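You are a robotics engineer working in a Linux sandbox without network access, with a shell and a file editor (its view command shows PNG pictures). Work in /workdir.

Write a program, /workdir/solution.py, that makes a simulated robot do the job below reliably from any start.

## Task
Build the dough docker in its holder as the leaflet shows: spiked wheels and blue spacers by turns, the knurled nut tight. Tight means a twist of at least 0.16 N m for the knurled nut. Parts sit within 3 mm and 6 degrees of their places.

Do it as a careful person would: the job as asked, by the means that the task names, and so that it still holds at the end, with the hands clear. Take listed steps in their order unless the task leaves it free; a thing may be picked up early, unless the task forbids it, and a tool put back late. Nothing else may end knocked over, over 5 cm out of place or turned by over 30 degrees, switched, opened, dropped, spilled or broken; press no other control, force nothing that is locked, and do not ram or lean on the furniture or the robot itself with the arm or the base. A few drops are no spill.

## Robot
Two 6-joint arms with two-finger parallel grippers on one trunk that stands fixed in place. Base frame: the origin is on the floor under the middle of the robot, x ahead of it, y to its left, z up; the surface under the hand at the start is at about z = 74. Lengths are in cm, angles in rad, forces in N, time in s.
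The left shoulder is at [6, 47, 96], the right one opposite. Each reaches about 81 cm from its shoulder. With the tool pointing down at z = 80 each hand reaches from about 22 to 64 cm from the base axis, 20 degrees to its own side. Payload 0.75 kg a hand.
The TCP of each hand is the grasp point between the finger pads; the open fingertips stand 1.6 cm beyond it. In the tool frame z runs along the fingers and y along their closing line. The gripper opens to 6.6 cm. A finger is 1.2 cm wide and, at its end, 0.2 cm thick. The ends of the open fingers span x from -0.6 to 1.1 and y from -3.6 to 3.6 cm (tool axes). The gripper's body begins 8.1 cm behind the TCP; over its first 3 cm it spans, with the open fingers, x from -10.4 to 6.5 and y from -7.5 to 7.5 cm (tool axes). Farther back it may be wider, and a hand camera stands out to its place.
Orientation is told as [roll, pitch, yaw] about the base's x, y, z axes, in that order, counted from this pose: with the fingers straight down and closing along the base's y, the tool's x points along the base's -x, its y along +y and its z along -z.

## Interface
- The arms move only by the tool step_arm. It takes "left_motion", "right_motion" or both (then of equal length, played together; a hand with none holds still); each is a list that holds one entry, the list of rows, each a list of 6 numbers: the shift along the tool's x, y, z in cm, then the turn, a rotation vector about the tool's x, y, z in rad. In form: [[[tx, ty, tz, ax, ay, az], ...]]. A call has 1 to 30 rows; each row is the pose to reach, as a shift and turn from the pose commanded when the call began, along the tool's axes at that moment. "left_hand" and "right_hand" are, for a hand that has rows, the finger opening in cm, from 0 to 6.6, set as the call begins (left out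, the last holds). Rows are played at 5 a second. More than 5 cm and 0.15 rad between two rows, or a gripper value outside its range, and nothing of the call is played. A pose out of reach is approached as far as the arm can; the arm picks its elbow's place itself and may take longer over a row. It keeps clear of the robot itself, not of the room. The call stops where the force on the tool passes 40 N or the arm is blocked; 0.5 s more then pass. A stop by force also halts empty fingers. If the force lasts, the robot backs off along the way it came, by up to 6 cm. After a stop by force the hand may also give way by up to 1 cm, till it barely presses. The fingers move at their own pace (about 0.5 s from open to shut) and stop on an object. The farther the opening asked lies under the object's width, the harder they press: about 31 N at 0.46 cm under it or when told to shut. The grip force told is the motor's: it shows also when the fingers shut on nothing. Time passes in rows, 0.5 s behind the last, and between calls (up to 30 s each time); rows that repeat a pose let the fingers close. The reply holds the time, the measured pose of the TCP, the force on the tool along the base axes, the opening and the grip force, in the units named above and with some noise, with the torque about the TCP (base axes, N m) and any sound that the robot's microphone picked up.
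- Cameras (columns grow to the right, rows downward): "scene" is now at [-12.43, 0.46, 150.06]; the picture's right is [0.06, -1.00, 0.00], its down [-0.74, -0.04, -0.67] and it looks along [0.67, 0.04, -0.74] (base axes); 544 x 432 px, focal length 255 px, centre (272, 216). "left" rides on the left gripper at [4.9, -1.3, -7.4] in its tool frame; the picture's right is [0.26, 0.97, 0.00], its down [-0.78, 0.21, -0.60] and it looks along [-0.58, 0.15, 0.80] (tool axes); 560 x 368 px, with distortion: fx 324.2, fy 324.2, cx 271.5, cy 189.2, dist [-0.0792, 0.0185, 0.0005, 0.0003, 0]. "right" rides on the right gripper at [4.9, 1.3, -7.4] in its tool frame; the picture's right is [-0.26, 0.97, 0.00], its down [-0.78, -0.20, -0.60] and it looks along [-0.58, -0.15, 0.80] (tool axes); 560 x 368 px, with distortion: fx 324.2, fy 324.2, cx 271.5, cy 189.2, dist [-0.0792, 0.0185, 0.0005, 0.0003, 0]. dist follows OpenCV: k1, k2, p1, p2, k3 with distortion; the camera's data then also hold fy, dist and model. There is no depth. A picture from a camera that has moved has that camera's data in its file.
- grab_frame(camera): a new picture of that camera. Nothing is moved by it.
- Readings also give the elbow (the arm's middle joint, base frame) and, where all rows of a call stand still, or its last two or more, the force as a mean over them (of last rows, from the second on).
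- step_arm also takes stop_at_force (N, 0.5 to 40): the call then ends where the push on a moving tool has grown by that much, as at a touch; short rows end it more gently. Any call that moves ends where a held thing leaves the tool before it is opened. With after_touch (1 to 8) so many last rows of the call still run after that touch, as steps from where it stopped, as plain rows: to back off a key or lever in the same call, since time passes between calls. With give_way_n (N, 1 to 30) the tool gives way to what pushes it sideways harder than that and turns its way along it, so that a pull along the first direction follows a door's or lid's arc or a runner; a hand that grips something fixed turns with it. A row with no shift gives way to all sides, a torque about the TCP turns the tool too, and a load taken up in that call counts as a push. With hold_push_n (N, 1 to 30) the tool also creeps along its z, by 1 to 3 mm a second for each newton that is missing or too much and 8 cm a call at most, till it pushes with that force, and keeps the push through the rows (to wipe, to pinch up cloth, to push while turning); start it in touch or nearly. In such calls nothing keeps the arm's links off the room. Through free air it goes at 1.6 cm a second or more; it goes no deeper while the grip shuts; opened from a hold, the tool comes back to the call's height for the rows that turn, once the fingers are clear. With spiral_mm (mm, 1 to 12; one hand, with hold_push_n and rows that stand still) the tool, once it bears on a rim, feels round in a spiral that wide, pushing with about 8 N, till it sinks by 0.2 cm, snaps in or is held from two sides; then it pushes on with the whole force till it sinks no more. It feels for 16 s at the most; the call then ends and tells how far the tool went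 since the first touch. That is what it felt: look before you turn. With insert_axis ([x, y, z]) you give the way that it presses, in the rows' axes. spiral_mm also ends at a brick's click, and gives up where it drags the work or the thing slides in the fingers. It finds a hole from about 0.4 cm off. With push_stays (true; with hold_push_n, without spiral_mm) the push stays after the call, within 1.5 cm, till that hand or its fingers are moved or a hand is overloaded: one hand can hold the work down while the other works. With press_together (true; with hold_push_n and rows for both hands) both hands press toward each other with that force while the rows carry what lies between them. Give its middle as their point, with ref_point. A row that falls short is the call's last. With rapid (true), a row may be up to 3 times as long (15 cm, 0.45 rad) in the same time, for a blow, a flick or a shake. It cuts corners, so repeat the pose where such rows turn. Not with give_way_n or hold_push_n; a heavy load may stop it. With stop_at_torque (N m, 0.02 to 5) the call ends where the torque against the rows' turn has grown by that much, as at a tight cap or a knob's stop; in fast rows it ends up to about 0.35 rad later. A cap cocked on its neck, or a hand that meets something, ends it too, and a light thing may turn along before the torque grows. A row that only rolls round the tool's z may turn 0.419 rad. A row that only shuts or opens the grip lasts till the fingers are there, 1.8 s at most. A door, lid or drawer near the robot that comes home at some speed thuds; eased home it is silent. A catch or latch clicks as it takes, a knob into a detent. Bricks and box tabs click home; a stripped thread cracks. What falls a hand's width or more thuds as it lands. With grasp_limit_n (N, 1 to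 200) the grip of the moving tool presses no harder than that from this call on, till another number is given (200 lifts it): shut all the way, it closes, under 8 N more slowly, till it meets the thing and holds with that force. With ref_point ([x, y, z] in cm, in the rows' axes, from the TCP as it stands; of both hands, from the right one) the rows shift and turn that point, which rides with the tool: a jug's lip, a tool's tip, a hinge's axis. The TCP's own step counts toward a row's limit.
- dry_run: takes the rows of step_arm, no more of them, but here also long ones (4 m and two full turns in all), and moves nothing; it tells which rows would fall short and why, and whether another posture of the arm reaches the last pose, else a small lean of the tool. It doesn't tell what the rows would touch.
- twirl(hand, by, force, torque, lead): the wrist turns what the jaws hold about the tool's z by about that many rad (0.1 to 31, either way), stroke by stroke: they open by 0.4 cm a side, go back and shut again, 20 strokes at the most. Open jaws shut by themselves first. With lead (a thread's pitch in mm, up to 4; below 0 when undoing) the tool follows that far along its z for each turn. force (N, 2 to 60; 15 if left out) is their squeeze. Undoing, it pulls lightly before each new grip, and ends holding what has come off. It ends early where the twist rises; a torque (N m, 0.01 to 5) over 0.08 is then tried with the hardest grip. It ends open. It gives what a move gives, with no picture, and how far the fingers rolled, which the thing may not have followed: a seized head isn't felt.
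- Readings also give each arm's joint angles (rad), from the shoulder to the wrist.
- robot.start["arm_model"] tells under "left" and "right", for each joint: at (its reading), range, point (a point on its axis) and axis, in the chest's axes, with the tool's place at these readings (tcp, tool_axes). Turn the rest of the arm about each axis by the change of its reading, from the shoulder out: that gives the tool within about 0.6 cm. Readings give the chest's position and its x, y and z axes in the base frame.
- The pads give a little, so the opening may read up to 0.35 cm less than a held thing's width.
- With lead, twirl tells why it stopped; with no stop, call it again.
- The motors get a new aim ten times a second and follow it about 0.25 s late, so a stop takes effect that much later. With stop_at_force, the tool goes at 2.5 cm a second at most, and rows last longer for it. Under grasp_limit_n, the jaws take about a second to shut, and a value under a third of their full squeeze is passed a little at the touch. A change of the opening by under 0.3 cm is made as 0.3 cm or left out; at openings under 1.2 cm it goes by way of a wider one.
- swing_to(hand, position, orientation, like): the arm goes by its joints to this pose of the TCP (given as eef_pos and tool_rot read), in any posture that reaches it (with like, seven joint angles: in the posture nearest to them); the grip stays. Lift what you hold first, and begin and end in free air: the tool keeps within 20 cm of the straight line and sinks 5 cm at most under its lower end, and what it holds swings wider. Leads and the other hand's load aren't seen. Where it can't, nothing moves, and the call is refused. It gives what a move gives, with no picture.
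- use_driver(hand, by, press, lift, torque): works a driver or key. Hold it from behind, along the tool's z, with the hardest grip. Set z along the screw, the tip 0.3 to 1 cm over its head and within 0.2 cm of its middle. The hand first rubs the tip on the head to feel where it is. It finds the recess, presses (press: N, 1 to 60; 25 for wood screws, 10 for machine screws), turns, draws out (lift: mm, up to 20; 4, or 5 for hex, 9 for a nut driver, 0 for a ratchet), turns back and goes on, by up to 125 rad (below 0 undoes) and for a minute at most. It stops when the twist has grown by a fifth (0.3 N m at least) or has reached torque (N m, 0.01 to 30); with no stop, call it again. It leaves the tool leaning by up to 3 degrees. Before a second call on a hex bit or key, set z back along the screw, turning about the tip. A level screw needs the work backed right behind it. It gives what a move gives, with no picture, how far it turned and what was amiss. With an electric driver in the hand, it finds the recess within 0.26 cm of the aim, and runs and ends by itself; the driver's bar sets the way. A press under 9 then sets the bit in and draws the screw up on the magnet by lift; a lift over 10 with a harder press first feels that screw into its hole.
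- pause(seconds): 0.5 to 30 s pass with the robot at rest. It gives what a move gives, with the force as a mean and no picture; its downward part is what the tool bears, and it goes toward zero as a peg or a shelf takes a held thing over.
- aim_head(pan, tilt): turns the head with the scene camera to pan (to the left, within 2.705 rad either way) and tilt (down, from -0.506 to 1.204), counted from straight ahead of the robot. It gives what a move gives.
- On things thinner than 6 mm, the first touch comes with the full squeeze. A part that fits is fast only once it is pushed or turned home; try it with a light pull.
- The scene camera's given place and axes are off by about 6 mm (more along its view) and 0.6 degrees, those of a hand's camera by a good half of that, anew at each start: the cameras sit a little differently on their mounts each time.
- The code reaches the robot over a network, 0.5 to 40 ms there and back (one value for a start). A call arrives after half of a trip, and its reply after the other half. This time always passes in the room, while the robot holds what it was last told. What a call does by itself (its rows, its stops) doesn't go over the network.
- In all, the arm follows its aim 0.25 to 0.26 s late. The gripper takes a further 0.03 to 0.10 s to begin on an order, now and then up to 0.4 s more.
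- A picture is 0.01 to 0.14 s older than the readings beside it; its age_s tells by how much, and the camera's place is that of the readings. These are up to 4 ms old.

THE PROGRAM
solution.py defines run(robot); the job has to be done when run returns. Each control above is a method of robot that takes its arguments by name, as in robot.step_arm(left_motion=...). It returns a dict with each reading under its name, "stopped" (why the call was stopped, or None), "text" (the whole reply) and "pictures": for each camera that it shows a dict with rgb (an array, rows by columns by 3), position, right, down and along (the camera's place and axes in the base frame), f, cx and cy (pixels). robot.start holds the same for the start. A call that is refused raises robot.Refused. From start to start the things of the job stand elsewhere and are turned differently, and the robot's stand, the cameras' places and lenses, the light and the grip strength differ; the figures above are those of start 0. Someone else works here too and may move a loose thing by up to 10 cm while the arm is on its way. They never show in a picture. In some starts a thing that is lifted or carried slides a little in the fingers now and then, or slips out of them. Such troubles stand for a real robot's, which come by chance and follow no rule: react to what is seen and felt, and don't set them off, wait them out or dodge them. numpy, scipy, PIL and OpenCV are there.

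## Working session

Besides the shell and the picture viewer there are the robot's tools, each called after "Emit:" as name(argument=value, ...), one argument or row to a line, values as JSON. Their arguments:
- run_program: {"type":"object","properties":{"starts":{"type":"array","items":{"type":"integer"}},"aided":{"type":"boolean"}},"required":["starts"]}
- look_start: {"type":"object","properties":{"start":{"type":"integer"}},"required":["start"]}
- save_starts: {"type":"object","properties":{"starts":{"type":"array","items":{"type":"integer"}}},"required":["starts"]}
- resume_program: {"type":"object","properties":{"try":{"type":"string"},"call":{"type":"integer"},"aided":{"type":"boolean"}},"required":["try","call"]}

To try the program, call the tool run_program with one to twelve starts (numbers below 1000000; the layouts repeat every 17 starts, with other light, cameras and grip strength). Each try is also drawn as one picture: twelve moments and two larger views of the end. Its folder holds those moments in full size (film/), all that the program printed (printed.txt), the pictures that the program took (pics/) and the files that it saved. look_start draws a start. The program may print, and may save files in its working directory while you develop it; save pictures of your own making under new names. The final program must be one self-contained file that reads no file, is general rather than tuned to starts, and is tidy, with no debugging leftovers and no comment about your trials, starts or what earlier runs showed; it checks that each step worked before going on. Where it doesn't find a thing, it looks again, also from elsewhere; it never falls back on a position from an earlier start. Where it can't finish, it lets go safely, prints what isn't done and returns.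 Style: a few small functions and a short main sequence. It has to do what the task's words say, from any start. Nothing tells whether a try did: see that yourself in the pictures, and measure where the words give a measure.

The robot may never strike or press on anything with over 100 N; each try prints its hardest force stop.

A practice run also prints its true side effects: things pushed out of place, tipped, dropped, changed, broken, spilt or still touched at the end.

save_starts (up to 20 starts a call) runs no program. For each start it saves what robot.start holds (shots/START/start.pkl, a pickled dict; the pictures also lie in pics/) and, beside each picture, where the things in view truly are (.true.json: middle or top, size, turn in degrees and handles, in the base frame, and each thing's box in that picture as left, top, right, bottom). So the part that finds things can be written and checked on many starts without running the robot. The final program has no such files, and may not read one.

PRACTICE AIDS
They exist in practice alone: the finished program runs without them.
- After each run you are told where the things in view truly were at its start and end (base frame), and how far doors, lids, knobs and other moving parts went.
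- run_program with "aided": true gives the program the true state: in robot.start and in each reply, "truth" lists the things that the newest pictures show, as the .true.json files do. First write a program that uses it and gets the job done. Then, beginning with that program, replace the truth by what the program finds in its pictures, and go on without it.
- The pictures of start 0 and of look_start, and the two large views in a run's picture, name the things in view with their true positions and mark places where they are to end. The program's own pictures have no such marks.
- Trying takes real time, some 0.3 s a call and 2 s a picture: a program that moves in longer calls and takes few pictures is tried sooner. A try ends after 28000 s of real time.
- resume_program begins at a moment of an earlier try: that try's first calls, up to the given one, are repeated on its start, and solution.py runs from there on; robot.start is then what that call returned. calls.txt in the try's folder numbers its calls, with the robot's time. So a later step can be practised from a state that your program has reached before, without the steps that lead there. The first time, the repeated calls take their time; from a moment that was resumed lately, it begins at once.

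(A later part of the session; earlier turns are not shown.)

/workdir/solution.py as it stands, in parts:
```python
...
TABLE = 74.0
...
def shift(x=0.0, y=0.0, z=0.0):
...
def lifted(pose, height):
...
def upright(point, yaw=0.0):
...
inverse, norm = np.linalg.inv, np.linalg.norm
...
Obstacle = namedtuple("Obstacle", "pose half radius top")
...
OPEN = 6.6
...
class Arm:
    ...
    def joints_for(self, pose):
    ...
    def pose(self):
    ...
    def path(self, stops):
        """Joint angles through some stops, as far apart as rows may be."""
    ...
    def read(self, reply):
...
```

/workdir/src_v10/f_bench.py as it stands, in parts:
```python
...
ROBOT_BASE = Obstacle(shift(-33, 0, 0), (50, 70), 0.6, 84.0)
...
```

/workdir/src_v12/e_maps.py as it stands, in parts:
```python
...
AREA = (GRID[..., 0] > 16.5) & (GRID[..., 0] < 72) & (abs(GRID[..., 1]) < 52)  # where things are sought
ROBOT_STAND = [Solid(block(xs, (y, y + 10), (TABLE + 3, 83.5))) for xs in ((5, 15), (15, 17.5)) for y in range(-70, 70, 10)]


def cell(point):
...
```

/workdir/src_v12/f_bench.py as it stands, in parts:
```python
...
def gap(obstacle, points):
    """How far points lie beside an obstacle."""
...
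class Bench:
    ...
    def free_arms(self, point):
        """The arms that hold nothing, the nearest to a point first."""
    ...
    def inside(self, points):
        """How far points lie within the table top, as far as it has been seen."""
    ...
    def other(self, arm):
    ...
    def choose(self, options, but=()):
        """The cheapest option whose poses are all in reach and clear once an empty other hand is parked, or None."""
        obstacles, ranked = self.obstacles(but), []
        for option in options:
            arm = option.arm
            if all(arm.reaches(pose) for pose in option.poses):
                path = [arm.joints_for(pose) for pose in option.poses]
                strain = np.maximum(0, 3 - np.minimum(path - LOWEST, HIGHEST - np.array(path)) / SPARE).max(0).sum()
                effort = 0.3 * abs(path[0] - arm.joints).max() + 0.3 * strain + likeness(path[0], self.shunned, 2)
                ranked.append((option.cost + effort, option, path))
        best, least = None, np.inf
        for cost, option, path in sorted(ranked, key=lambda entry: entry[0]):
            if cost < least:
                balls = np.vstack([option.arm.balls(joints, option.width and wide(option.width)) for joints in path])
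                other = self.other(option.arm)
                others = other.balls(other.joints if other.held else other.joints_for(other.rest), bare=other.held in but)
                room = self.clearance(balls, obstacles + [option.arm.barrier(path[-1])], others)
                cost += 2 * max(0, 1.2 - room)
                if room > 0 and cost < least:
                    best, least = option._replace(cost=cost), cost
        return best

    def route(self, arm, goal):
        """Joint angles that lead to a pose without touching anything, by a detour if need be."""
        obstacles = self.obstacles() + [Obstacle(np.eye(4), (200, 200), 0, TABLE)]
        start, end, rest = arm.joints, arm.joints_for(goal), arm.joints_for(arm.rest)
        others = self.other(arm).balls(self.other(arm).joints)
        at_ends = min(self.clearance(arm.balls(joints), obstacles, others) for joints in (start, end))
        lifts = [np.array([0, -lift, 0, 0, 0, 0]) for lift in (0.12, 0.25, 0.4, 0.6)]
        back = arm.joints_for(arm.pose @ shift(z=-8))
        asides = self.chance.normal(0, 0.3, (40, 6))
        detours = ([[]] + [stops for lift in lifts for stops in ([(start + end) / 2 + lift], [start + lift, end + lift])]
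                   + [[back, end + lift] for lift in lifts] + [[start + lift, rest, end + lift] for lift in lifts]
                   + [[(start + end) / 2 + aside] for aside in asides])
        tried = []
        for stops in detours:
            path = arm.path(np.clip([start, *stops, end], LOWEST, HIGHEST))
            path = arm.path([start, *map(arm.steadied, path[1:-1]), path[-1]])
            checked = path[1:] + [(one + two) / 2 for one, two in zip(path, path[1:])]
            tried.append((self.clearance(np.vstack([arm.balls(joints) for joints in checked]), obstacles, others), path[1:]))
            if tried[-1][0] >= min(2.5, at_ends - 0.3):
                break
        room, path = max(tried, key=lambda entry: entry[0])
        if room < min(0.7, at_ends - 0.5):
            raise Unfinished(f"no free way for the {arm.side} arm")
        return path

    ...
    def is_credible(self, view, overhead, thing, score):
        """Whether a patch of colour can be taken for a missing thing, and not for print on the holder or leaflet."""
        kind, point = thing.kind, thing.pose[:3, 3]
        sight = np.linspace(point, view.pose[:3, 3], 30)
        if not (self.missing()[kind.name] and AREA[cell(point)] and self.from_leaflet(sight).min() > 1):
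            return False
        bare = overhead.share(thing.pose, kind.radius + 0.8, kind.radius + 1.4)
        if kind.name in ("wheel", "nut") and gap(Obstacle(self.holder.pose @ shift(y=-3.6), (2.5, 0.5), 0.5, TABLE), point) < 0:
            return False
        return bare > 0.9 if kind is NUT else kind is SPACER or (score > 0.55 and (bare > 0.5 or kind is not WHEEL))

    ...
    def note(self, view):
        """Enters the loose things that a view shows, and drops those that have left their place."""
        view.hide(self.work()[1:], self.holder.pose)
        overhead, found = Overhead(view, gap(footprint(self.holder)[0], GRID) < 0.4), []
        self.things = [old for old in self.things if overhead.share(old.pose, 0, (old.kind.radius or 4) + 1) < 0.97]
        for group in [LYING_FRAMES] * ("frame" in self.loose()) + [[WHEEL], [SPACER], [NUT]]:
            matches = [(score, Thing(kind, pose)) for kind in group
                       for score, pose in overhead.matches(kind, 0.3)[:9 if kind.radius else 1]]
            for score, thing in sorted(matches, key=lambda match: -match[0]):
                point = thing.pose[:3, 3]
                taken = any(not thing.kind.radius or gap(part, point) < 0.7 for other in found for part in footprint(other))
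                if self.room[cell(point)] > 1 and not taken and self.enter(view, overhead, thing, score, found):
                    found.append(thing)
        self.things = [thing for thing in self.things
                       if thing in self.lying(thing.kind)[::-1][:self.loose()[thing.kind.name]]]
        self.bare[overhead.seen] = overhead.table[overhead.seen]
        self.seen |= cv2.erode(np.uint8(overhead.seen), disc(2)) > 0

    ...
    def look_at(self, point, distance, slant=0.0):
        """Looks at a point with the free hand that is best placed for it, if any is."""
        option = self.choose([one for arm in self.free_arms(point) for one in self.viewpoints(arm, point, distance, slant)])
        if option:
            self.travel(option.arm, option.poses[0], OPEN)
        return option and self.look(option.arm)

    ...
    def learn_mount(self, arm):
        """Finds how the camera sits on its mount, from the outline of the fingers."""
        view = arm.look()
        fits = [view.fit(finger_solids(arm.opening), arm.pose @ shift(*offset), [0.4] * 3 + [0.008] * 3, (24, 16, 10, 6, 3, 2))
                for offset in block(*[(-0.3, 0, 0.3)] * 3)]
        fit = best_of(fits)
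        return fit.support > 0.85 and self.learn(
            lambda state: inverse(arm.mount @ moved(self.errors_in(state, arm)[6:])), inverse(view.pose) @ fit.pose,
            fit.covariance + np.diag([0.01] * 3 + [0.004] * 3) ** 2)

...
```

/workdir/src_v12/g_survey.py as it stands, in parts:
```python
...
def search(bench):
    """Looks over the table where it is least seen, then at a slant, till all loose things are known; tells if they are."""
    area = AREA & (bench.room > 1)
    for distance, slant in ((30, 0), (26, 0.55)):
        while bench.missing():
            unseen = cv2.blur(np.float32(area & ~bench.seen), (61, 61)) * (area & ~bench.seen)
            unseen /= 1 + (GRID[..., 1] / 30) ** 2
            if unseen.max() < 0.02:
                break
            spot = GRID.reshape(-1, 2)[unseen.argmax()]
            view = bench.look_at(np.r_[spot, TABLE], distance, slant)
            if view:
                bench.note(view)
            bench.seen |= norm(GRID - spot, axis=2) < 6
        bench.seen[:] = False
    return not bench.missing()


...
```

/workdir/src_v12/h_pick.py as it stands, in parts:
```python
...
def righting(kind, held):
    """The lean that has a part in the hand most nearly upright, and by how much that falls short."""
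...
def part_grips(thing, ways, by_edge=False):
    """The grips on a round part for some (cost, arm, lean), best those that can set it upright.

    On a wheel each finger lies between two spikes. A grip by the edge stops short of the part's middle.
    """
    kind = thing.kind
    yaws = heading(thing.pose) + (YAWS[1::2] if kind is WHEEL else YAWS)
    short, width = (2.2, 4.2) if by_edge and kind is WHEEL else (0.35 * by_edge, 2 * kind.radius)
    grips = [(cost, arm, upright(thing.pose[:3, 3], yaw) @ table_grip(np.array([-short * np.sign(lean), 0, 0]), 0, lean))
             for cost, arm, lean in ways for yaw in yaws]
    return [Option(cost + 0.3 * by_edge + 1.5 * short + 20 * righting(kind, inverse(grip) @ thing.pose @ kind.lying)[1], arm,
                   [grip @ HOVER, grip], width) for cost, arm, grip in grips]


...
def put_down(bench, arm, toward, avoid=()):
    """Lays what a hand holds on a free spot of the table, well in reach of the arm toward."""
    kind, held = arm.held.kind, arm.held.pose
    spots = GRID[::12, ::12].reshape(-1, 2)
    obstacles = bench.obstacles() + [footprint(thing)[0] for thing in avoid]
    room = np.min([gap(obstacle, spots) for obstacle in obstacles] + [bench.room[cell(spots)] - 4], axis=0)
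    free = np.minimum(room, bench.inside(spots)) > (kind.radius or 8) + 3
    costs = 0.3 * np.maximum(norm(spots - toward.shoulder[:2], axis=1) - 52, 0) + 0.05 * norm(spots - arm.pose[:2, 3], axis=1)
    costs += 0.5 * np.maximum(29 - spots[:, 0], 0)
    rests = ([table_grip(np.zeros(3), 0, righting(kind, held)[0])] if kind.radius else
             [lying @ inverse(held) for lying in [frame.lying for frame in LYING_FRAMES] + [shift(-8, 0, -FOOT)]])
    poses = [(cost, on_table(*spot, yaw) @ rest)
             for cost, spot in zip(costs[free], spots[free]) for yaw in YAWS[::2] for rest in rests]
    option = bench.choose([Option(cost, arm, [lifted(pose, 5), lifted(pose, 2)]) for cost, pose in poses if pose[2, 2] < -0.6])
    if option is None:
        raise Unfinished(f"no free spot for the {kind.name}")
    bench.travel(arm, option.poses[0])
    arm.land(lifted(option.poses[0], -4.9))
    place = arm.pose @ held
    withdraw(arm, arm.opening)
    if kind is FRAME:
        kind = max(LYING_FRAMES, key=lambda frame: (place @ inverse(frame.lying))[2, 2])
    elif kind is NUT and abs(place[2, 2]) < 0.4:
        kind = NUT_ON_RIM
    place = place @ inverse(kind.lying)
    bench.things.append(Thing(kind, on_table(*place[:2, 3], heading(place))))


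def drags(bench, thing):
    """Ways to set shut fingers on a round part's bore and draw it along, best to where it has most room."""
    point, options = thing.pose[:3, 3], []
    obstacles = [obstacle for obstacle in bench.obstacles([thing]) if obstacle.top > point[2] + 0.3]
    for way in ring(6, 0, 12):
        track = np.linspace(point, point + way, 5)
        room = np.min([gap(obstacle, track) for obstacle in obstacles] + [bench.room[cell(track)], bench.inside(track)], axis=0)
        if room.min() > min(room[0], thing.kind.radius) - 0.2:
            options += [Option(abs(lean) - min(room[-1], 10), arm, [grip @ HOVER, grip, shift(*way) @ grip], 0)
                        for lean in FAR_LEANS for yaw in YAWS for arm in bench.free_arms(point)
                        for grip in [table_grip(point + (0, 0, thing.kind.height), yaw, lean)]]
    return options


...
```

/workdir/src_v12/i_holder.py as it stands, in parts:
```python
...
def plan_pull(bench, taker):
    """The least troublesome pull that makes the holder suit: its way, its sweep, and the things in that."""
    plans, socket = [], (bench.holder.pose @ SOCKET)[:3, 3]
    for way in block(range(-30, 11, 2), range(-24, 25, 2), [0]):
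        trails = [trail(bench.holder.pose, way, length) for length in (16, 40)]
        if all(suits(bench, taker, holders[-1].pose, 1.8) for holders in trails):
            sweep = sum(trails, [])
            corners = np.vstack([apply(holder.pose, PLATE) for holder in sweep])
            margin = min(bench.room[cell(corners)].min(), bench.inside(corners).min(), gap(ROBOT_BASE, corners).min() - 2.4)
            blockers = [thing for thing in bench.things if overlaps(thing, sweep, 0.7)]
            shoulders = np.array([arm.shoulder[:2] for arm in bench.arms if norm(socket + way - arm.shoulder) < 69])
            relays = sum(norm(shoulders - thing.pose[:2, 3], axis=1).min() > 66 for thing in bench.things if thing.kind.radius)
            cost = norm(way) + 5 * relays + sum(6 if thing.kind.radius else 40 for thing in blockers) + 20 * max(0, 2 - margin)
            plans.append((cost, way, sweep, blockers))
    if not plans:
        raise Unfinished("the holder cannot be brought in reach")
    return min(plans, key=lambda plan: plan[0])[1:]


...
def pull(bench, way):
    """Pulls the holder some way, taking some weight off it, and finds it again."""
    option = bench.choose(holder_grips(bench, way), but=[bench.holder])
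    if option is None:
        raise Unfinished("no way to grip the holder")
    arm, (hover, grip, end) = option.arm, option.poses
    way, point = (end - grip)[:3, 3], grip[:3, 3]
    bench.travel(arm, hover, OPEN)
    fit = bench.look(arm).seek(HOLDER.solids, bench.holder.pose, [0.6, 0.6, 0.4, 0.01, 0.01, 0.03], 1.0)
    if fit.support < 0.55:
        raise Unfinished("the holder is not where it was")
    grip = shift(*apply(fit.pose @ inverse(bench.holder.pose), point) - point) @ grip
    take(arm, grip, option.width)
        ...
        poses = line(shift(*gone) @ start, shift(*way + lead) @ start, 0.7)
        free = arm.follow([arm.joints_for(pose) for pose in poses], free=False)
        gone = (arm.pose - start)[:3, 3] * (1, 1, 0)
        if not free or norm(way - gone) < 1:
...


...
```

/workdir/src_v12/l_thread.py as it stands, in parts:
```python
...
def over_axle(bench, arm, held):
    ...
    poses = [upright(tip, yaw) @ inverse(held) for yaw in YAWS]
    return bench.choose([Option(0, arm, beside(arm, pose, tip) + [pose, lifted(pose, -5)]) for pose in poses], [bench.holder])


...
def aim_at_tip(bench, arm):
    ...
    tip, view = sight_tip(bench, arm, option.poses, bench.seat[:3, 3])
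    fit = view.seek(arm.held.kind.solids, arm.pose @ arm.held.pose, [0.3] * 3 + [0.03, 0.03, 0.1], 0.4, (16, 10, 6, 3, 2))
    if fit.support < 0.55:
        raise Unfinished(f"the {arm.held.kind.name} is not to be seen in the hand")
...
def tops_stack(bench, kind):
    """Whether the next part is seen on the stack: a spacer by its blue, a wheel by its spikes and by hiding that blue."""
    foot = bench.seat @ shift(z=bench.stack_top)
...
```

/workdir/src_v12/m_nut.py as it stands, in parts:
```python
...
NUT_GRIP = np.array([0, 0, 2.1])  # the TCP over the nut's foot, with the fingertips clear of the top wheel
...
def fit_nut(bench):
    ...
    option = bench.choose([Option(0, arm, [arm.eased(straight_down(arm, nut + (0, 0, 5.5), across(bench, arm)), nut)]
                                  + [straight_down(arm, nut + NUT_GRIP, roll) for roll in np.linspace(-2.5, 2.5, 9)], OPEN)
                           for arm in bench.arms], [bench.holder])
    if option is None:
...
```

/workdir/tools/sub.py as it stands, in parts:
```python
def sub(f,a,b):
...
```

```bash
cd /workdir; cp solution.py v/before_wrap.py; cat > /tmp/wrap.py <<'EOF'
exec(open('/workdir/tools/sub.py').read())
sub('e_maps.py', "83.5))) for xs in", "83.5)))\n               for xs in")
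sub('f_bench.py', "other.joints_for(other.rest), bare=other.held in but)", "other.joints_for(other.rest),\n                                     bare=other.held in but)")
sub('f_bench.py', "detours = ([[]] + [stops for", "detours = ([[]]\n                   + [stops for")
sub('f_bench.py', "obstacles, others), path[1:]))", "obstacles, others),\n                          path[1:]))")
sub('f_bench.py', 'if kind.name in ("wheel", "nut") and gap(Obstacle(self.holder.pose @ shift(y=-3.6), (2.5, 0.5), 0.5, TABLE), point) < 0:',
    'if (kind.name in ("wheel", "nut")\n                and gap(Obstacle(self.holder.pose @ shift(y=-3.6), (2.5, 0.5), 0.5, TABLE), point) < 0):')
sub('f_bench.py', "gap(part, point) < 0.7 for other in found", "gap(part, point) < 0.7\n                            for other in found")
sub('f_bench.py', "in self.free_arms(point) for one in", "in self.free_arms(point)\n                              for one in")
sub('f_bench.py', "arm.pose @ shift(*offset), [0.4] * 3 + [0.008] * 3, (24, 16, 10, 6, 3, 2))\n                for offset", "arm.pose @ shift(*offset), [0.4] * 3 + [0.008] * 3,\n                         (24, 16, 10, 6, 3, 2)) for offset")
sub('g_survey.py', "Looks over the table where it is least seen, then at a slant, till all loose things are known; tells if they are.", "Looks where the table is least seen, then at a slant, till all loose things are known; tells if they are.")
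sub('h_pick.py', "grips = [(cost, arm, upright(thing.pose[:3, 3], yaw) @ table_grip", "grips = [(cost, arm,\n              upright(thing.pose[:3, 3], yaw) @ table_grip")
sub('h_pick.py', "1.5 * short + 20 * righting(kind, inverse(grip) @ thing.pose @ kind.lying)[1], arm,\n                   [grip", "1.5 * short\n                   + 20 * righting(kind, inverse(grip) @ thing.pose @ kind.lying)[1],\n                   arm, [grip")
sub('h_pick.py', "costs = 0.3 * np.maximum(norm(spots - toward.shoulder[:2], axis=1) - 52, 0) + 0.05 * norm(spots - arm.pose[:2, 3], axis=1)", "costs = (0.3 * np.maximum(norm(spots - toward.shoulder[:2], axis=1) - 52, 0)\n             + 0.05 * norm(spots - arm.pose[:2, 3], axis=1))")
sub('h_pick.py', "lifted(pose, 2)]) for cost, pose in poses if", "lifted(pose, 2)])\n                           for cost, pose in poses if")
sub('h_pick.py', "for obstacle in obstacles] + [bench.room[cell(track)]", "for obstacle in obstacles]\n                      + [bench.room[cell(track)]")
sub('i_holder.py', "bench.inside(corners).min(), gap(ROBOT_BASE", "bench.inside(corners).min(),\n                         gap(ROBOT_BASE")
sub('i_holder.py', "axis=1).min() > 66 for thing", "axis=1).min() > 66\n                         for thing")
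sub('i_holder.py', "cost = norm(way) + 5 * relays + sum(6 if thing.kind.radius else 40 for thing in blockers) + 20 * max(0, 2 - margin)", "cost = (norm(way) + 5 * relays + sum(6 if thing.kind.radius else 40 for thing in blockers)\n                    + 20 * max(0, 2 - margin))")
sub('l_thread.py', "for pose in poses], [bench.holder])", "for pose in poses],\n                        [bench.holder])")
sub('l_thread.py', "[0.03, 0.03, 0.1], 0.4, (16, 10, 6, 3, 2))", "[0.03, 0.03, 0.1], 0.4,\n                    (16, 10, 6, 3, 2))")
sub('l_thread.py', "Whether the next part is seen on the stack: a spacer by its blue, a wheel by its spikes and by hiding that blue.", "Whether the next part is on the stack: a spacer shows its blue; a wheel its spikes, and it hides that blue.")
sub('m_nut.py', "nut + NUT_GRIP, roll) for roll in np.linspace(-2.5, 2.5, 9)], OPEN)", "nut + NUT_GRIP, roll)\n                                     for roll in np.linspace(-2.5, 2.5, 9)], OPEN)")
EOF
python3 /tmp/wrap.py && python3 tools/build.py && python3 - <<'EOF'
import ast
def strip(p):
    t=ast.parse(open(p).read())
    for n in ast.walk(t):
        if isinstance(n,(ast.FunctionDef,ast.ClassDef,ast.Module)) and ast.get_docstring(n): n.body=n.body[1:]
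    return ast.dump(t)
print('same code:', strip('/workdir/solution.py')==strip('/workdir/v/before_wrap.py'))
EOF
awk 'length>120 {print FNR": "length}' solution.py; grep -n -E "DEV|truth|say\(|open\(|imwrite|start0|pickle" solution.py; cp solution.py v/final_067.py; tail -56 solution.py
```

```text
built 1808 lines
same code: True
    straighten(bench, arm, nut, 0.1)
    withdraw(arm, OPEN)


# ---------------------------------------------------------------- the job

def recover(bench, setbacks):
    """Looks over the bench again; after every second setback a held part is laid down, to be gripped anew."""
    bench.shunned += [arm.joints for arm in bench.arms if arm.miss(arm.rest) > 5]
    if bench.holder:
        bench.note(locate_holder(bench))
        calibrate(bench, bench.free_arms(bench.holder.pose[:3, 3])[0], 1)
        for arm in bench.arms:
            if arm.held and arm.opening > 1.5 * AXLE_WIDTH and setbacks % 2 == 0:
                put_down(bench, arm, arm)
        search(bench)


def attempt(bench, step):
    for setbacks in range(7):
        try:
            if setbacks:
                recover(bench, setbacks)
            step(bench)
            bench.shunned = []
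            return
        except (Unfinished, bench.robot.Refused) as trouble:
            print("Setback:", trouble)
    raise Unfinished


def clear_hands(bench):
    for arm in bench.arms:
        with suppress(Unfinished, bench.robot.Refused):
            if arm.held:
                put_down(bench, arm, arm)
        with suppress(Unfinished, bench.robot.Refused):
            bench.park(arm)


STEPS = [("find the things", survey), ("set the frame in the holder", set_frame),
         *[(f"put on {kind.name} {number // 2 + 1}", thread_part) for number, kind in enumerate(STACK)],
         ("put on the nut and tighten it", fit_nut)]


def run(robot):
    bench = Bench(robot)
    for number, (_, step) in enumerate(STEPS):
        try:
            attempt(bench, step)
        except Unfinished:
            print("Not done:", "; ".join(name for name, _ in STEPS[number:]))
            break
    else:
        print("The dough docker is built and its nut is tight.")
    clear_hands(bench)
```

Emit:
run_program(
  starts=[1024,1025,1026,1027,1028,1029,1030,1037,1038,1039,1040,1041],
  aided=false,
)

```text
start 1024: the program ran to its end; ended at 785 s after 532 calls; force stops 0; side effects: none; picture: runs/067_start1024/film.png
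truly, at the start (base frame, cm): docker holder middle [56.6, 2.1, 79.4], turned -104.0 degrees; docker frame middle [55.1, -29.3, 75.3], turned -118.0 degrees; spiked wheel middle [44.8, 24.2, 74.7], turned 177.0 degrees; wheel spacer middle [36.8, 7.9, 74.5], turned 20.0 degrees; spiked wheel middle [43.9, 32.0, 74.7], turned -91.0 degrees; wheel spacer middle [35.2, 1.0, 74.5], turned -151.0 degrees; spiked wheel middle [52.4, 21.7, 74.7], turned 12.0 degrees; wheel spacer middle [53.2, -14.0, 74.5], turned -4.0 degrees; spiked wheel middle [53.5, 39.1, 74.7], turned 63.0 degrees; wheel spacer middle [44.1, -5.2, 74.5], turned 159.0 degrees; spiked wheel middle [62.7, 27.3, 74.7], turned -16.0 degrees; knurled nut middle [42.4, -10.8, 74.7], turned 154.0 degrees
truly, at the end (base frame, cm): docker holder middle [45.6, 4.5, 79.4], turned -87.0 degrees; docker frame middle [45.6, 3.0, 83.2], turned -87.0 degrees; spiked wheel middle [45.2, 12.0, 84.0], turned 180.0 degrees; spiked wheel middle [45.2, 12.0, 86.4], turned -136.0 degrees; spiked wheel middle [45.2, 12.0, 88.8], turned 13.0 degrees; spiked wheel middle [45.2, 12.0, 81.7], turned 45.0 degrees; spiked wheel middle [45.2, 12.0, 79.3], turned -31.0 degrees; knurled nut middle [45.2, 12.0, 90.5], turned -169.0 degrees
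Setback: the holder is not where it was
The dough docker is built and its nut is tight.

start 1025: the program ran to its end; ended at 745 s after 494 calls; force stops 0; side effects: none; picture: runs/067_start1025/film.png
truly, at the start (base frame, cm): docker holder middle [46.2, -6.5, 79.4], turned -94.0 degrees; docker frame middle [34.8, -34.2, 75.3], turned -77.0 degrees; spiked wheel middle [28.6, 10.9, 74.7], turned 150.0 degrees; spiked wheel middle [29.4, 25.1, 74.7], turned -179.0 degrees; wheel spacer middle [36.8, 5.7, 74.5], turned -6.0 degrees; spiked wheel middle [39.9, 12.9, 74.7], turned -126.0 degrees; wheel spacer middle [27.8, -10.3, 74.5], turned -98.0 degrees; spiked wheel middle [34.3, 37.4, 74.7], turned 162.0 degrees; wheel spacer middle [37.3, -14.1, 74.5], turned -16.0 degrees; spiked wheel middle [47.4, 23.8, 74.7], turned 103.0 degrees; knurled nut middle [36.4, -1.4, 74.7], turned 136.0 degrees; leaflet middle [66.4, -7.1, 87.3], turned -99.0 degrees
truly, at the end (base frame, cm): docker holder middle [48.1, 6.3, 79.4], turned -100.0 degrees; docker frame middle [47.7, 4.9, 83.2], turned -100.0 degrees; spiked wheel middle [49.3, 13.7, 81.7], turned -151.0 degrees; spiked wheel middle [49.3, 13.7, 84.0], turned -91.0 degrees; spiked wheel middle [49.3, 13.7, 88.8], turned -77.0 degrees; spiked wheel middle [49.3, 13.7, 86.4], turned -120.0 degrees; spiked wheel middle [49.3, 13.7, 79.3], turned 120.0 degrees; knurled nut middle [49.3, 13.7, 90.5], turned 175.0 degrees
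Setback: something slipped out of the left hand
The dough docker is built and its nut is tight.

start 1026: the program ran to its end; ended at 856 s after 548 calls; force stops 0; side effects: none; picture: runs/067_start1026/film.png
truly, at the start (base frame, cm): docker holder middle [59.5, -5.9, 79.4], turned -100.0 degrees; docker frame middle [60.1, -34.6, 75.3], turned -102.0 degrees; spiked wheel middle [39.1, 17.2, 74.7], turned -89.0 degrees; wheel spacer middle [41.3, 3.1, 74.5], turned 60.0 degrees; spiked wheel middle [37.4, 32.7, 74.7], turned 141.0 degrees; wheel spacer middle [47.8, -1.7, 74.5], turned -17.0 degrees; spiked wheel middle [54.7, 17.2, 74.7], turned 155.0 degrees; wheel spacer middle [48.2, -9.3, 74.5], turned -115.0 degrees; spiked wheel middle [50.1, 28.8, 74.7], turned -74.0 degrees; wheel spacer middle [39.3, -14.3, 74.5], turned -162.0 degrees; spiked wheel middle [67.6, 22.3, 74.7], turned -90.0 degrees; knurled nut middle [39.3, -21.2, 74.7], turned 120.0 degrees
truly, at the end (base frame, cm): docker holder middle [45.7, -0.3, 79.4], turned -56.0 degrees; docker frame middle [46.5, -1.5, 83.2], turned -57.0 degrees; spiked wheel middle [41.6, 6.0, 81.7], turned -76.0 degrees; spiked wheel middle [41.6, 6.0, 86.4], turned 59.0 degrees; spiked wheel middle [41.6, 6.0, 79.3], turned 149.0 degrees; spiked wheel middle [41.6, 6.0, 84.0], turned -76.0 degrees; spiked wheel middle [41.6, 6.0, 88.8], turned -104.0 degrees; knurled nut middle [41.6, 6.0, 90.5], turned -154.0 degrees
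The dough docker is built and its nut is tight.

start 1027: the program ran to its end; ended at 610 s after 420 calls; force stops 0; side effects: none; picture: runs/067_start1027/film.png
truly, at the start (base frame, cm): docker holder middle [44.3, -0.9, 79.4], turned -94.0 degrees; docker frame middle [35.9, -29.6, 75.3], turned -98.0 degrees; spiked wheel middle [35.3, 24.8, 74.7], turned -51.0 degrees; wheel spacer middle [25.6, 7.4, 74.5], turned 49.0 degrees; spiked wheel middle [30.1, 39.7, 74.7], turned 137.0 degrees; wheel spacer middle [31.2, 5.4, 74.5], turned -112.0 degrees; spiked wheel middle [45.5, 23.0, 74.7], turned 105.0 degrees; wheel spacer middle [24.6, -1.4, 74.5], turned 175.0 degrees; spiked wheel middle [50.8, 39.4, 74.7], turned 121.0 degrees; wheel spacer middle [33.8, -4.6, 74.5], turned -170.0 degrees; spiked wheel middle [55.3, 9.4, 74.7], turned -102.0 degrees; knurled nut middle [30.3, 0.8, 74.7], turned 18.0 degrees; leaflet middle [74.5, -10.3, 87.3], turned -87.0 degrees
truly, at the end (base frame, cm): docker holder middle [44.3, -0.9, 79.4], turned -94.0 degrees; docker frame middle [44.1, -2.4, 83.2], turned -94.0 degrees; spiked wheel middle [44.7, 6.6, 84.0], turned -119.0 degrees; spiked wheel middle [44.7, 6.6, 86.4], turned -1.0 degrees; spiked wheel middle [44.7, 6.6, 79.3], turned 60.0 degrees; spiked wheel middle [44.7, 6.6, 81.7], turned 31.0 degrees; spiked wheel middle [44.7, 6.6, 88.8], turned -88.0 degrees; knurled nut middle [44.7, 6.6, 90.5], turned 62.0 degrees
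The dough docker is built and its nut is tight.

start 1028: the program ran to its end; ended at 858 s after 582 calls; force stops 0; side effects: none; picture: runs/067_start1028/film.png
truly, at the start (base frame, cm): docker holder middle [42.4, -10.3, 79.4], turned -93.0 degrees; docker frame middle [41.4, -38.5, 75.3], turned -71.0 degrees; spiked wheel middle [23.7, 13.0, 74.7], turned 166.0 degrees; spiked wheel middle [34.9, 25.2, 74.7], turned 168.0 degrees; spiked wheel middle [35.9, 13.7, 74.7], turned -57.0 degrees; spiked wheel middle [43.7, 22.9, 74.7], turned -105.0 degrees; spiked wheel middle [44.9, 10.7, 74.7], turned 174.0 degrees; leaflet middle [65.9, -1.1, 87.3], turned -108.0 degrees
truly, at the end (base frame, cm): docker holder middle [41.4, -1.5, 79.4], turned -81.0 degrees; docker frame middle [41.6, -2.9, 83.2], turned -81.0 degrees; spiked wheel middle [40.2, 5.9, 88.8], turned -136.0 degrees; spiked wheel middle [40.3, 6.0, 81.7], turned 90.0 degrees; spiked wheel middle [40.2, 5.9, 86.4], turned -43.0 degrees; spiked wheel middle [40.2, 5.9, 84.0], turned -75.0 degrees; spiked wheel middle [40.2, 6.0, 79.3], turned 150.0 degrees; knurled nut middle [40.2, 5.9, 90.5], turned 133.0 degrees
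Setback: something slipped out of the left hand
Setback: the axle's tip is not where it should be
The dough docker is built and its nut is tight.

start 1029: the program ran to its end; ended at 743 s after 510 calls; force stops 0; side effects: none; picture: runs/067_start1029/film.png
truly, at the start (base frame, cm): docker holder middle [51.4, 3.2, 79.4], turned -2.0 degrees; docker frame middle [55.9, -19.3, 75.3], turned -89.0 degrees; spiked wheel middle [32.2, 20.4, 74.7], turned 97.0 degrees; wheel spacer middle [27.9, 0.5, 74.5], turned -89.0 degrees; spiked wheel middle [35.1, 34.5, 74.7], turned 156.0 degrees; wheel spacer middle [30.4, 8.5, 74.5], turned -74.0 degrees; spiked wheel middle [44.5, 16.0, 74.7], turned -104.0 degrees; wheel spacer middle [34.1, 0.1, 74.5], turned -3.0 degrees; spiked wheel middle [53.2, 27.5, 74.7], turned 12.0 degrees; wheel spacer middle [44.5, -7.2, 74.5], turned -81.0 degrees; spiked wheel middle [53.8, 14.8, 74.7], turned 61.0 degrees; knurled nut middle [41.2, -16.8, 74.7], turned 7.0 degrees
truly, at the end (base frame, cm): docker holder middle [46.6, 6.7, 79.4], turned -1.0 degrees; docker frame middle [48.1, 6.7, 83.2], turned -1.0 degrees; spiked wheel middle [39.1, 6.9, 84.0], turned 44.0 degrees; spiked wheel middle [39.1, 6.8, 81.7], turned 74.0 degrees; spiked wheel middle [39.2, 6.8, 86.4], turned -75.0 degrees; spiked wheel middle [39.1, 6.8, 79.3], turned -31.0 degrees; spiked wheel middle [39.2, 6.8, 88.8], turned 45.0 degrees; knurled nut middle [39.1, 6.8, 90.5], turned 81.0 degrees
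The dough docker is built and its nut is tight.

start 1030: the program ran to its end; ended at 825 s after 518 calls; force stops 0; side effects: none; picture: runs/067_start1030/film.png
truly, at the start (base frame, cm): docker holder middle [47.6, -9.7, 79.4], turned 71.0 degrees; docker frame middle [40.6, -38.4, 75.3], turned -90.0 degrees; spiked wheel middle [25.3, 13.8, 74.7], turned -105.0 degrees; wheel spacer middle [28.0, -10.1, 74.5], turned -92.0 degrees; spiked wheel middle [34.6, 23.4, 74.7], turned -113.0 degrees; wheel spacer middle [34.1, -9.5, 74.5], turned -86.0 degrees; spiked wheel middle [39.6, 12.9, 74.7], turned -141.0 degrees; wheel spacer middle [35.7, -21.2, 74.5], turned -123.0 degrees; spiked wheel middle [45.0, 26.6, 74.7], turned 120.0 degrees; wheel spacer middle [26.8, -18.9, 74.5], turned 52.0 degrees; spiked wheel middle [53.1, 13.0, 74.7], turned -168.0 degrees; knurled nut middle [24.2, -30.7, 74.7], turned -90.0 degrees
truly, at the end (base frame, cm): docker holder middle [37.7, 2.9, 79.4], turned -3.0 degrees; docker frame middle [39.2, 2.8, 83.2], turned -3.0 degrees; spiked wheel middle [30.3, 3.2, 84.0], turned -76.0 degrees; spiked wheel middle [30.3, 3.3, 86.4], turned -106.0 degrees; spiked wheel middle [30.3, 3.3, 88.8], turned -106.0 degrees; spiked wheel middle [30.3, 3.2, 81.7], turned 14.0 degrees; spiked wheel middle [30.3, 3.3, 79.3], turned 165.0 degrees; knurled nut middle [30.3, 3.2, 90.5], turned 146.0 degrees
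The dough docker is built and its nut is tight.

start 1037: the program ran to its end; ended at 733 s after 518 calls; force stops 0; side effects: none; picture: runs/067_start1037/film.png
truly, at the start (base frame, cm): docker holder middle [58.9, 4.6, 79.4], turned -112.0 degrees; docker frame middle [56.0, -24.2, 75.3], turned -124.0 degrees; spiked wheel middle [42.8, 28.7, 74.7], turned -82.0 degrees; wheel spacer middle [41.4, 11.1, 74.5], turned 54.0 degrees; spiked wheel middle [35.3, 38.9, 74.7], turned -109.0 degrees; wheel spacer middle [40.9, 6.8, 74.5], turned -101.0 degrees; spiked wheel middle [54.8, 30.5, 74.7], turned -125.0 degrees; wheel spacer middle [44.9, -8.0, 74.5], turned 65.0 degrees; spiked wheel middle [65.5, 37.5, 74.7], turned -98.0 degrees; wheel spacer middle [41.0, -3.9, 74.5], turned 90.0 degrees; spiked wheel middle [65.6, 25.5, 74.7], turned 64.0 degrees; knurled nut middle [39.5, -8.5, 74.7], turned 46.0 degrees
truly, at the end (base frame, cm): docker holder middle [50.2, 7.5, 79.4], turned -71.0 degrees; docker frame middle [50.7, 6.2, 83.2], turned -71.0 degrees; spiked wheel middle [47.7, 14.7, 81.7], turned -136.0 degrees; spiked wheel middle [47.8, 14.7, 86.4], turned 135.0 degrees; spiked wheel middle [47.7, 14.6, 79.3], turned -121.0 degrees; spiked wheel middle [47.8, 14.7, 84.0], turned -105.0 degrees; spiked wheel middle [47.8, 14.7, 88.8], turned 74.0 degrees; knurled nut middle [47.7, 14.7, 90.5], turned 98.0 degrees
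Setback: the wheel is not where it was
The dough docker is built and its nut is tight.

start 1038: the program ran to its end; ended at 800 s after 506 calls; force stops 0; side effects: none; picture: runs/067_start1038/film.png
truly, at the start (base frame, cm): docker holder middle [38.9, -4.6, 79.4], turned 100.0 degrees; docker frame middle [34.9, -36.1, 75.3], turned -81.0 degrees; spiked wheel middle [22.4, 12.4, 74.7], turned -29.0 degrees; spiked wheel middle [22.5, 23.7, 74.7], turned 83.0 degrees; wheel spacer middle [27.7, 5.2, 74.5], turned -3.0 degrees; spiked wheel middle [35.1, 15.6, 74.7], turned 93.0 degrees; spiked wheel middle [44.0, 35.1, 74.7], turned 46.0 degrees; spiked wheel middle [44.9, 17.5, 74.7], turned 101.0 degrees; knurled nut middle [24.8, -20.4, 74.7], turned -111.0 degrees; leaflet middle [68.6, 8.0, 87.3], turned -97.0 degrees
truly, at the end (base frame, cm): docker holder middle [34.2, 8.1, 79.4], turned 98.0 degrees; docker frame middle [34.0, 9.5, 83.2], turned 97.0 degrees; spiked wheel middle [35.1, 0.6, 88.8], turned 14.0 degrees; spiked wheel middle [35.1, 0.6, 86.4], turned 120.0 degrees; spiked wheel middle [35.2, 0.6, 81.7], turned -136.0 degrees; spiked wheel middle [35.2, 0.6, 79.3], turned -65.0 degrees; spiked wheel middle [35.1, 0.6, 84.0], turned 104.0 degrees; knurled nut middle [35.1, 0.7, 90.5], turned 148.0 degrees
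The dough docker is built and its nut is tight.

start 1039: the program ran to its end; ended at 735 s after 501 calls; force stops 0; side effects: none; picture: runs/067_start1039/film.png
truly, at the start (base frame, cm): docker holder middle [38.0, 1.0, 79.4], turned -90.0 degrees; docker frame middle [38.9, -25.8, 75.3], turned -72.0 degrees; spiked wheel middle [22.2, 18.2, 74.7], turned -170.0 degrees; spiked wheel middle [22.9, 39.4, 74.7], turned 151.0 degrees; spiked wheel middle [35.4, 20.7, 74.7], turned 63.0 degrees; spiked wheel middle [53.1, 35.1, 74.7], turned -101.0 degrees; spiked wheel middle [48.3, 15.5, 74.7], turned -60.0 degrees; leaflet middle [66.0, 4.4, 87.3], turned -98.0 degrees
truly, at the end (base frame, cm): docker holder middle [38.0, 1.0, 79.4], turned -90.0 degrees; docker frame middle [38.0, -0.4, 83.2], turned -90.0 degrees; spiked wheel middle [38.0, 8.5, 86.4], turned 60.0 degrees; spiked wheel middle [38.0, 8.5, 84.0], turned 15.0 degrees; spiked wheel middle [38.0, 8.5, 88.8], turned 59.0 degrees; spiked wheel middle [38.0, 8.5, 81.7], turned -165.0 degrees; spiked wheel middle [38.1, 8.6, 79.3], turned -55.0 degrees; knurled nut middle [38.0, 8.5, 90.5], turned 86.0 degrees
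Setback: the wheel is not where it was
Setback: the wheel is not where it was
Setback: something slipped out of the left hand
The dough docker is built and its nut is tight.

start 1040: the program ran to its end; ended at 822 s after 538 calls; force stops 0; side effects: none; picture: runs/067_start1040/film.png
truly, at the start (base frame, cm): docker holder middle [53.6, -9.9, 79.4], turned -76.0 degrees; docker frame middle [40.4, -38.8, 75.3], turned -102.0 degrees; spiked wheel middle [42.3, 9.0, 74.7], turned -81.0 degrees; spiked wheel middle [45.2, 37.8, 74.7], turned 153.0 degrees; wheel spacer middle [36.1, -4.7, 74.5], turned 169.0 degrees; spiked wheel middle [34.0, 17.4, 74.7], turned 102.0 degrees; wheel spacer middle [41.2, 0.7, 74.5], turned -55.0 degrees; spiked wheel middle [46.2, 26.6, 74.7], turned 84.0 degrees; wheel spacer middle [42.1, -8.6, 74.5], turned 89.0 degrees; spiked wheel middle [55.9, 15.8, 74.7], turned 20.0 degrees; knurled nut middle [37.7, -15.9, 74.7], turned -160.0 degrees
truly, at the end (base frame, cm): docker holder middle [48.2, 4.5, 79.4], turned -72.0 degrees; docker frame middle [48.6, 3.2, 83.2], turned -72.0 degrees; spiked wheel middle [45.9, 11.7, 86.4], turned -165.0 degrees; spiked wheel middle [46.0, 11.7, 81.7], turned 104.0 degrees; spiked wheel middle [45.9, 11.7, 84.0], turned 45.0 degrees; spiked wheel middle [45.9, 11.7, 79.3], turned 44.0 degrees; spiked wheel middle [45.9, 11.7, 88.8], turned 27.0 degrees; knurled nut middle [45.9, 11.7, 90.5], turned -162.0 degrees
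Setback: the holder is not where it was
The dough docker is built and its nut is tight.

start 1041: the program ran to its end; ended at 810 s after 536 calls; force stops 0; side effects: none; picture: runs/067_start1041/film.png
truly, at the start (base frame, cm): docker holder middle [56.6, 2.1, 79.4], turned -104.0 degrees; docker frame middle [55.0, -29.3, 75.3], turned -118.0 degrees; spiked wheel middle [44.8, 24.2, 74.7], turned 177.0 degrees; wheel spacer middle [36.8, 7.9, 74.5], turned 20.0 degrees; spiked wheel middle [43.9, 32.0, 74.7], turned -91.0 degrees; wheel spacer middle [35.2, 1.0, 74.5], turned -151.0 degrees; spiked wheel middle [52.4, 21.7, 74.7], turned 12.0 degrees; wheel spacer middle [53.2, -14.0, 74.5], turned -4.0 degrees; spiked wheel middle [53.5, 39.1, 74.7], turned 63.0 degrees; wheel spacer middle [44.1, -5.2, 74.5], turned 159.0 degrees; spiked wheel middle [62.8, 27.3, 74.7], turned -16.0 degrees; knurled nut middle [42.4, -10.8, 74.7], turned 154.0 degrees
truly, at the end (base frame, cm): docker holder middle [48.5, 3.5, 79.4], turned -69.0 degrees; docker frame middle [49.0, 2.1, 83.2], turned -69.0 degrees; spiked wheel middle [45.9, 10.5, 84.0], turned 134.0 degrees; spiked wheel middle [45.9, 10.5, 86.4], turned -136.0 degrees; spiked wheel middle [45.9, 10.5, 88.8], turned 30.0 degrees; spiked wheel middle [45.9, 10.5, 81.7], turned 60.0 degrees; spiked wheel middle [45.8, 10.5, 79.3], turned -31.0 degrees; knurled nut middle [45.9, 10.5, 90.5], turned -168.0 degrees
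Setback: the spacer is not where it was
Setback: the spacer did not slide down the axle
Setback: no way to hold the spacer over the axle
The dough docker is built and its nut is tight.
```

```bash
cd /workdir; cmp solution.py v/final_067.py && echo same; ls runs/067_start1041 runs/067_start1041/film | head -40; tail -25 runs/067_start1041/calls.txt | cut -c1-260; cat src/m_nut.py
```

```text
same
runs/067_start1041:
calls.txt
film
film.png
pics
printed.txt
solution.py

runs/067_start1041/film:
00_0s.png
01_39s.png
02_75s.png
03_114s.png
04_166s.png
05_206s.png
06_285s.png
07_349s.png
08_486s.png
09_641s.png
10_711s.png
11_810s.png
512 776.9 s step_arm
513 778.4 s step_arm
514 781.9 s step_arm
515 781.9 s grab_frame
516 782.9 s step_arm
517 783.8 s step_arm
518 784.7 s step_arm
519 785.6 s step_arm
520 788.1 s step_arm
521 793.0 s step_arm
522 794.5 s step_arm
523 795.4 s step_arm
524 795.4 s grab_frame
525 796.4 s step_arm
526 797.3 s step_arm
527 798.8 s step_arm
528 799.7 s step_arm
529 800.6 s step_arm
530 801.6 s step_arm
531 803.1 s step_arm
532 804.0 s step_arm
533 804.0 s grab_frame
534 805.7 s step_arm
535 807.2 s step_arm
536 809.8 s step_arm


# ---------------------------------------------------------------- the nut

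NUT_WIDTH, STROKE = 2 * NUT.radius, 2.85
NUT_FOOT = -1.05  # under the tip, halfway down the thread
NUT_GRIP = np.array([0, 0, 2.1])  # the TCP over the nut's foot, with the fingertips clear of the top wheel
TIGHT = 0.18  # N m over the twist of the freely running nut


def seat_nut(bench):
    """Sets the nut on the tip, where it stays without the hand."""
    arm = fetch(bench, NUT)
    slip_on(bench, arm)
    arm.sink(arm.pose)
    arm.let_go(wide(NUT_WIDTH))
    arm.slide(lifted(arm.pose, 4))


def across(bench, arm):
    """The angle of the last joint at which the fingers close across the holder."""
    return (arm.joints_for(tool(bench.seat[:3, 3], heading(bench.seat)))[5] + np.pi / 2) % np.pi - np.pi / 2


def sight_nut(bench, arm, guess, roll):
    """Opens the hand, turns it to roll and finds the nut between the fingers."""
    arm.grip(OPEN)
    arm.roll(roll)
    fit = bench.look(arm).seek(NUT.solids, shift(*guess), [0.4] * 3 + [0.04, 0.04, 0.1], 1.0, (16, 10, 6, 3, 2))
    if fit.support < (0.68 if bench.loose() else 0.5) or abs(fit.pose[2, 3] - bench.seat[2, 3] - NUT_FOOT) > 1.1:
        arm.slide(lifted(arm.pose, 4))
        raise Unfinished("the nut is not to be seen on the axle")
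    return fit.pose[:3, 3]


def grip_nut(arm, place, roll, within, force):
    arm.settle(straight_down(arm, place + NUT_GRIP, roll), within)
    shut_on(arm, NUT_WIDTH, grasp_limit_n=force)


def straighten(bench, arm, nut, within):
    """Rights the frame, which a twist tilts, by shutting the fingers where the nut belongs; gives the nut's place."""
    for slack in np.linspace(0, 0.1, 6):
        nut = sight_nut(bench, arm, nut, across(bench, arm))
        back = bench.way_upright(nut)
        if norm(back) < within + slack:
            return nut
        grip_nut(arm, nut + back, across(bench, arm), 0.08, 25)
    withdraw(arm, OPEN)
    raise Unfinished("the frame does not stay upright")


def twist_home(arm, running):
    """Twists the gripped nut slowly till the readings show it tight, or it has turned too far for that."""
    twists = [0, 0]
    for _ in range(24):
        arm.play([arm.aim @ turn(z=0.025)] * 2)
        twists.append(arm.twist - running)
        if np.mean(twists[-3:]) > TIGHT:
            return True
    return False


def screw_down(bench, arm, nut):
    """Turns the nut stroke by stroke till it is stopped, then twists it tight; gives its place."""
    runs = []
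    for stroke in range(14):
        nut = sight_nut(bench, arm, nut, -STROKE)
        bench.way_upright(nut)
        grip_nut(arm, nut, -STROKE, 0.2, 25)
        if arm.roll(STROKE, pace=0.2, stop_at_torque=0.12, **({"hold_push_n": 4} if stroke == 0 else {})):
            runs.append(arm.twist)
            if stroke:
                bench.built = ORDER
        else:
            grip_nut(arm, straighten(bench, arm, nut, 0.25), across(bench, arm), 0.15, 200)
            if twist_home(arm, np.median(runs or 0.06)):
                return nut
    withdraw(arm, OPEN)
    raise Unfinished("the nut did not get tight")


def fit_nut(bench):
    """Puts the nut on, unless it is, and tightens it, leaving the frame upright."""
    if bench.lying(NUT) or any(arm.held for arm in bench.arms):
        seat_nut(bench)
    nut = apply(bench.seat, (0, 0, NUT_FOOT))
    option = bench.choose([Option(0, arm, [arm.eased(straight_down(arm, nut + (0, 0, 5.5), across(bench, arm)), nut)]
                                  + [straight_down(arm, nut + NUT_GRIP, roll)
                                     for roll in np.linspace(-2.5, 2.5, 9)], OPEN)
                           for arm in bench.arms], [bench.holder])
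    if option is None:
        raise Unfinished("no arm can turn the nut")
    arm = option.arm
    bench.travel(arm, option.poses[0], OPEN)
    nut = sight_nut(bench, arm, nut, across(bench, arm))
    arm.slide(straight_down(arm, nut + NUT_GRIP, across(bench, arm)))
    nut = screw_down(bench, arm, straighten(bench, arm, nut, 0.4))
    straighten(bench, arm, nut, 0.1)
    withdraw(arm, OPEN)
```

View /workdir/runs/067_start1041/film.png

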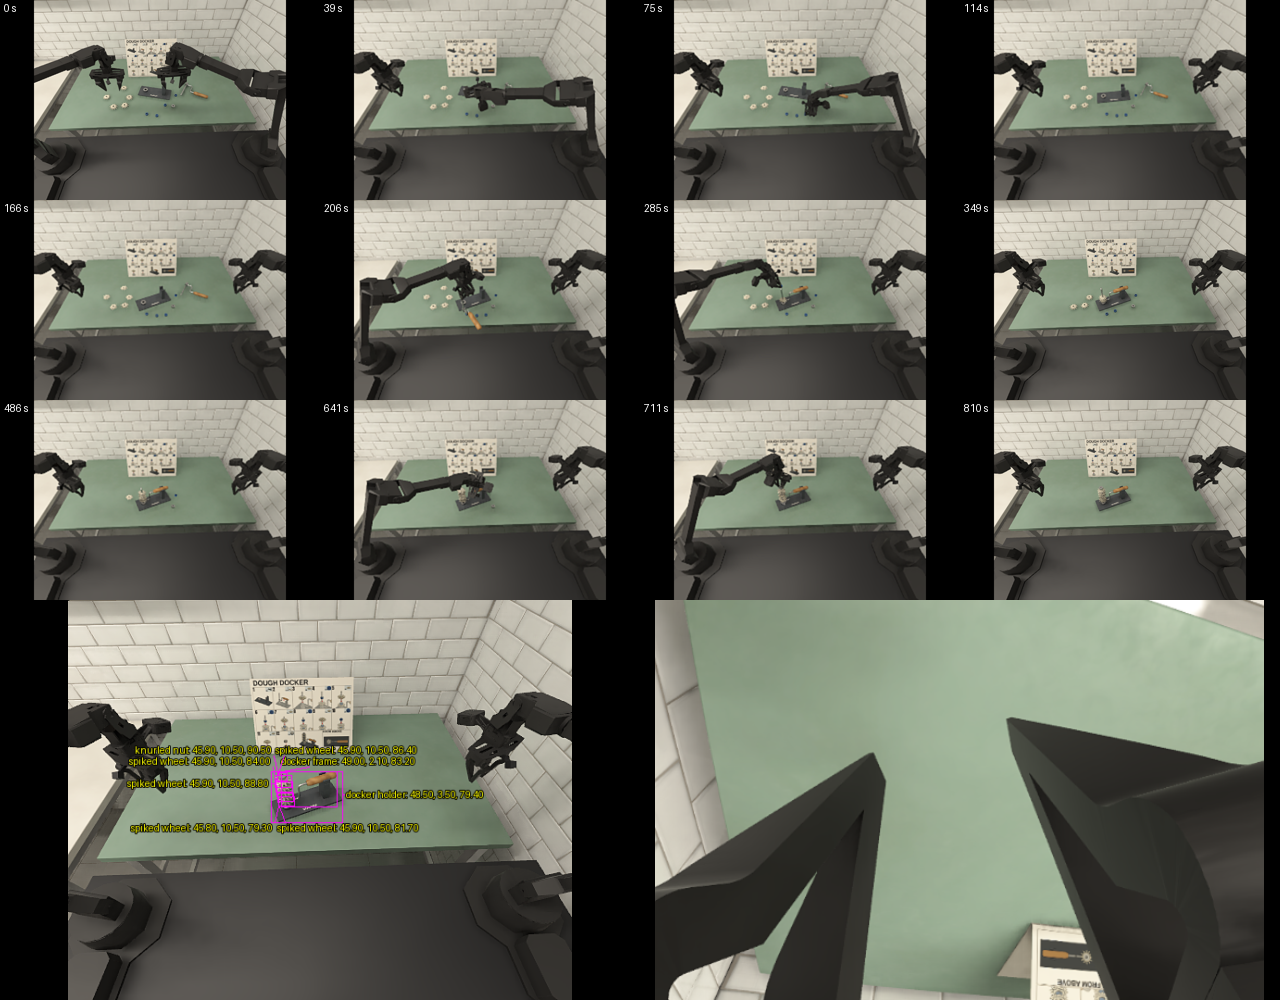

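```bash
cd /workdir; python3 - <<'EOF'
import glob, cv2, numpy as np
tiles=[]
for d in sorted(glob.glob('runs/067_start*')):
    im=cv2.imread(sorted(glob.glob(d+'/film/*.png'))[-1])
    h,w=im.shape[:2]
    c=im[int(h*0.2):int(h*0.66), int(w*0.25):int(w*0.75)]
    c=cv2.resize(c,(440,int(440*c.shape[0]/c.shape[1])),interpolation=cv2.INTER_CUBIC)
    cv2.putText(c,d[-4:],(5,20),0,0.7,(0,0,255),2); tiles.append(c)
cv2.imwrite('v/ends067.png',np.vstack([np.hstack(tiles[i:i+3]) for i in range(0,12,3)]))
EOF
for d in runs/067_start*; do echo "$d: $(tr '\n' '|' < $d/printed.txt)"; done
```

```text
runs/067_start1024: Setback: the holder is not where it was|The dough docker is built and its nut is tight.|
runs/067_start1025: Setback: something slipped out of the left hand|The dough docker is built and its nut is tight.|
runs/067_start1026: The dough docker is built and its nut is tight.|
runs/067_start1027: The dough docker is built and its nut is tight.|
runs/067_start1028: Setback: something slipped out of the left hand|Setback: the axle's tip is not where it should be|The dough docker is built and its nut is tight.|
runs/067_start1029: The dough docker is built and its nut is tight.|
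runs/067_start1030: The dough docker is built and its nut is tight.|
runs/067_start1037: Setback: the wheel is not where it was|The dough docker is built and its nut is tight.|
runs/067_start1038: The dough docker is built and its nut is tight.|
runs/067_start1039: Setback: the wheel is not where it was|Setback: the wheel is not where it was|Setback: something slipped out of the left hand|The dough docker is built and its nut is tight.|
runs/067_start1040: Setback: the holder is not where it was|The dough docker is built and its nut is tight.|
runs/067_start1041: Setback: the spacer is not where it was|Setback: the spacer did not slide down the axle|Setback: no way to hold the spacer over the axle|The dough docker is built and its nut is tight.|
```

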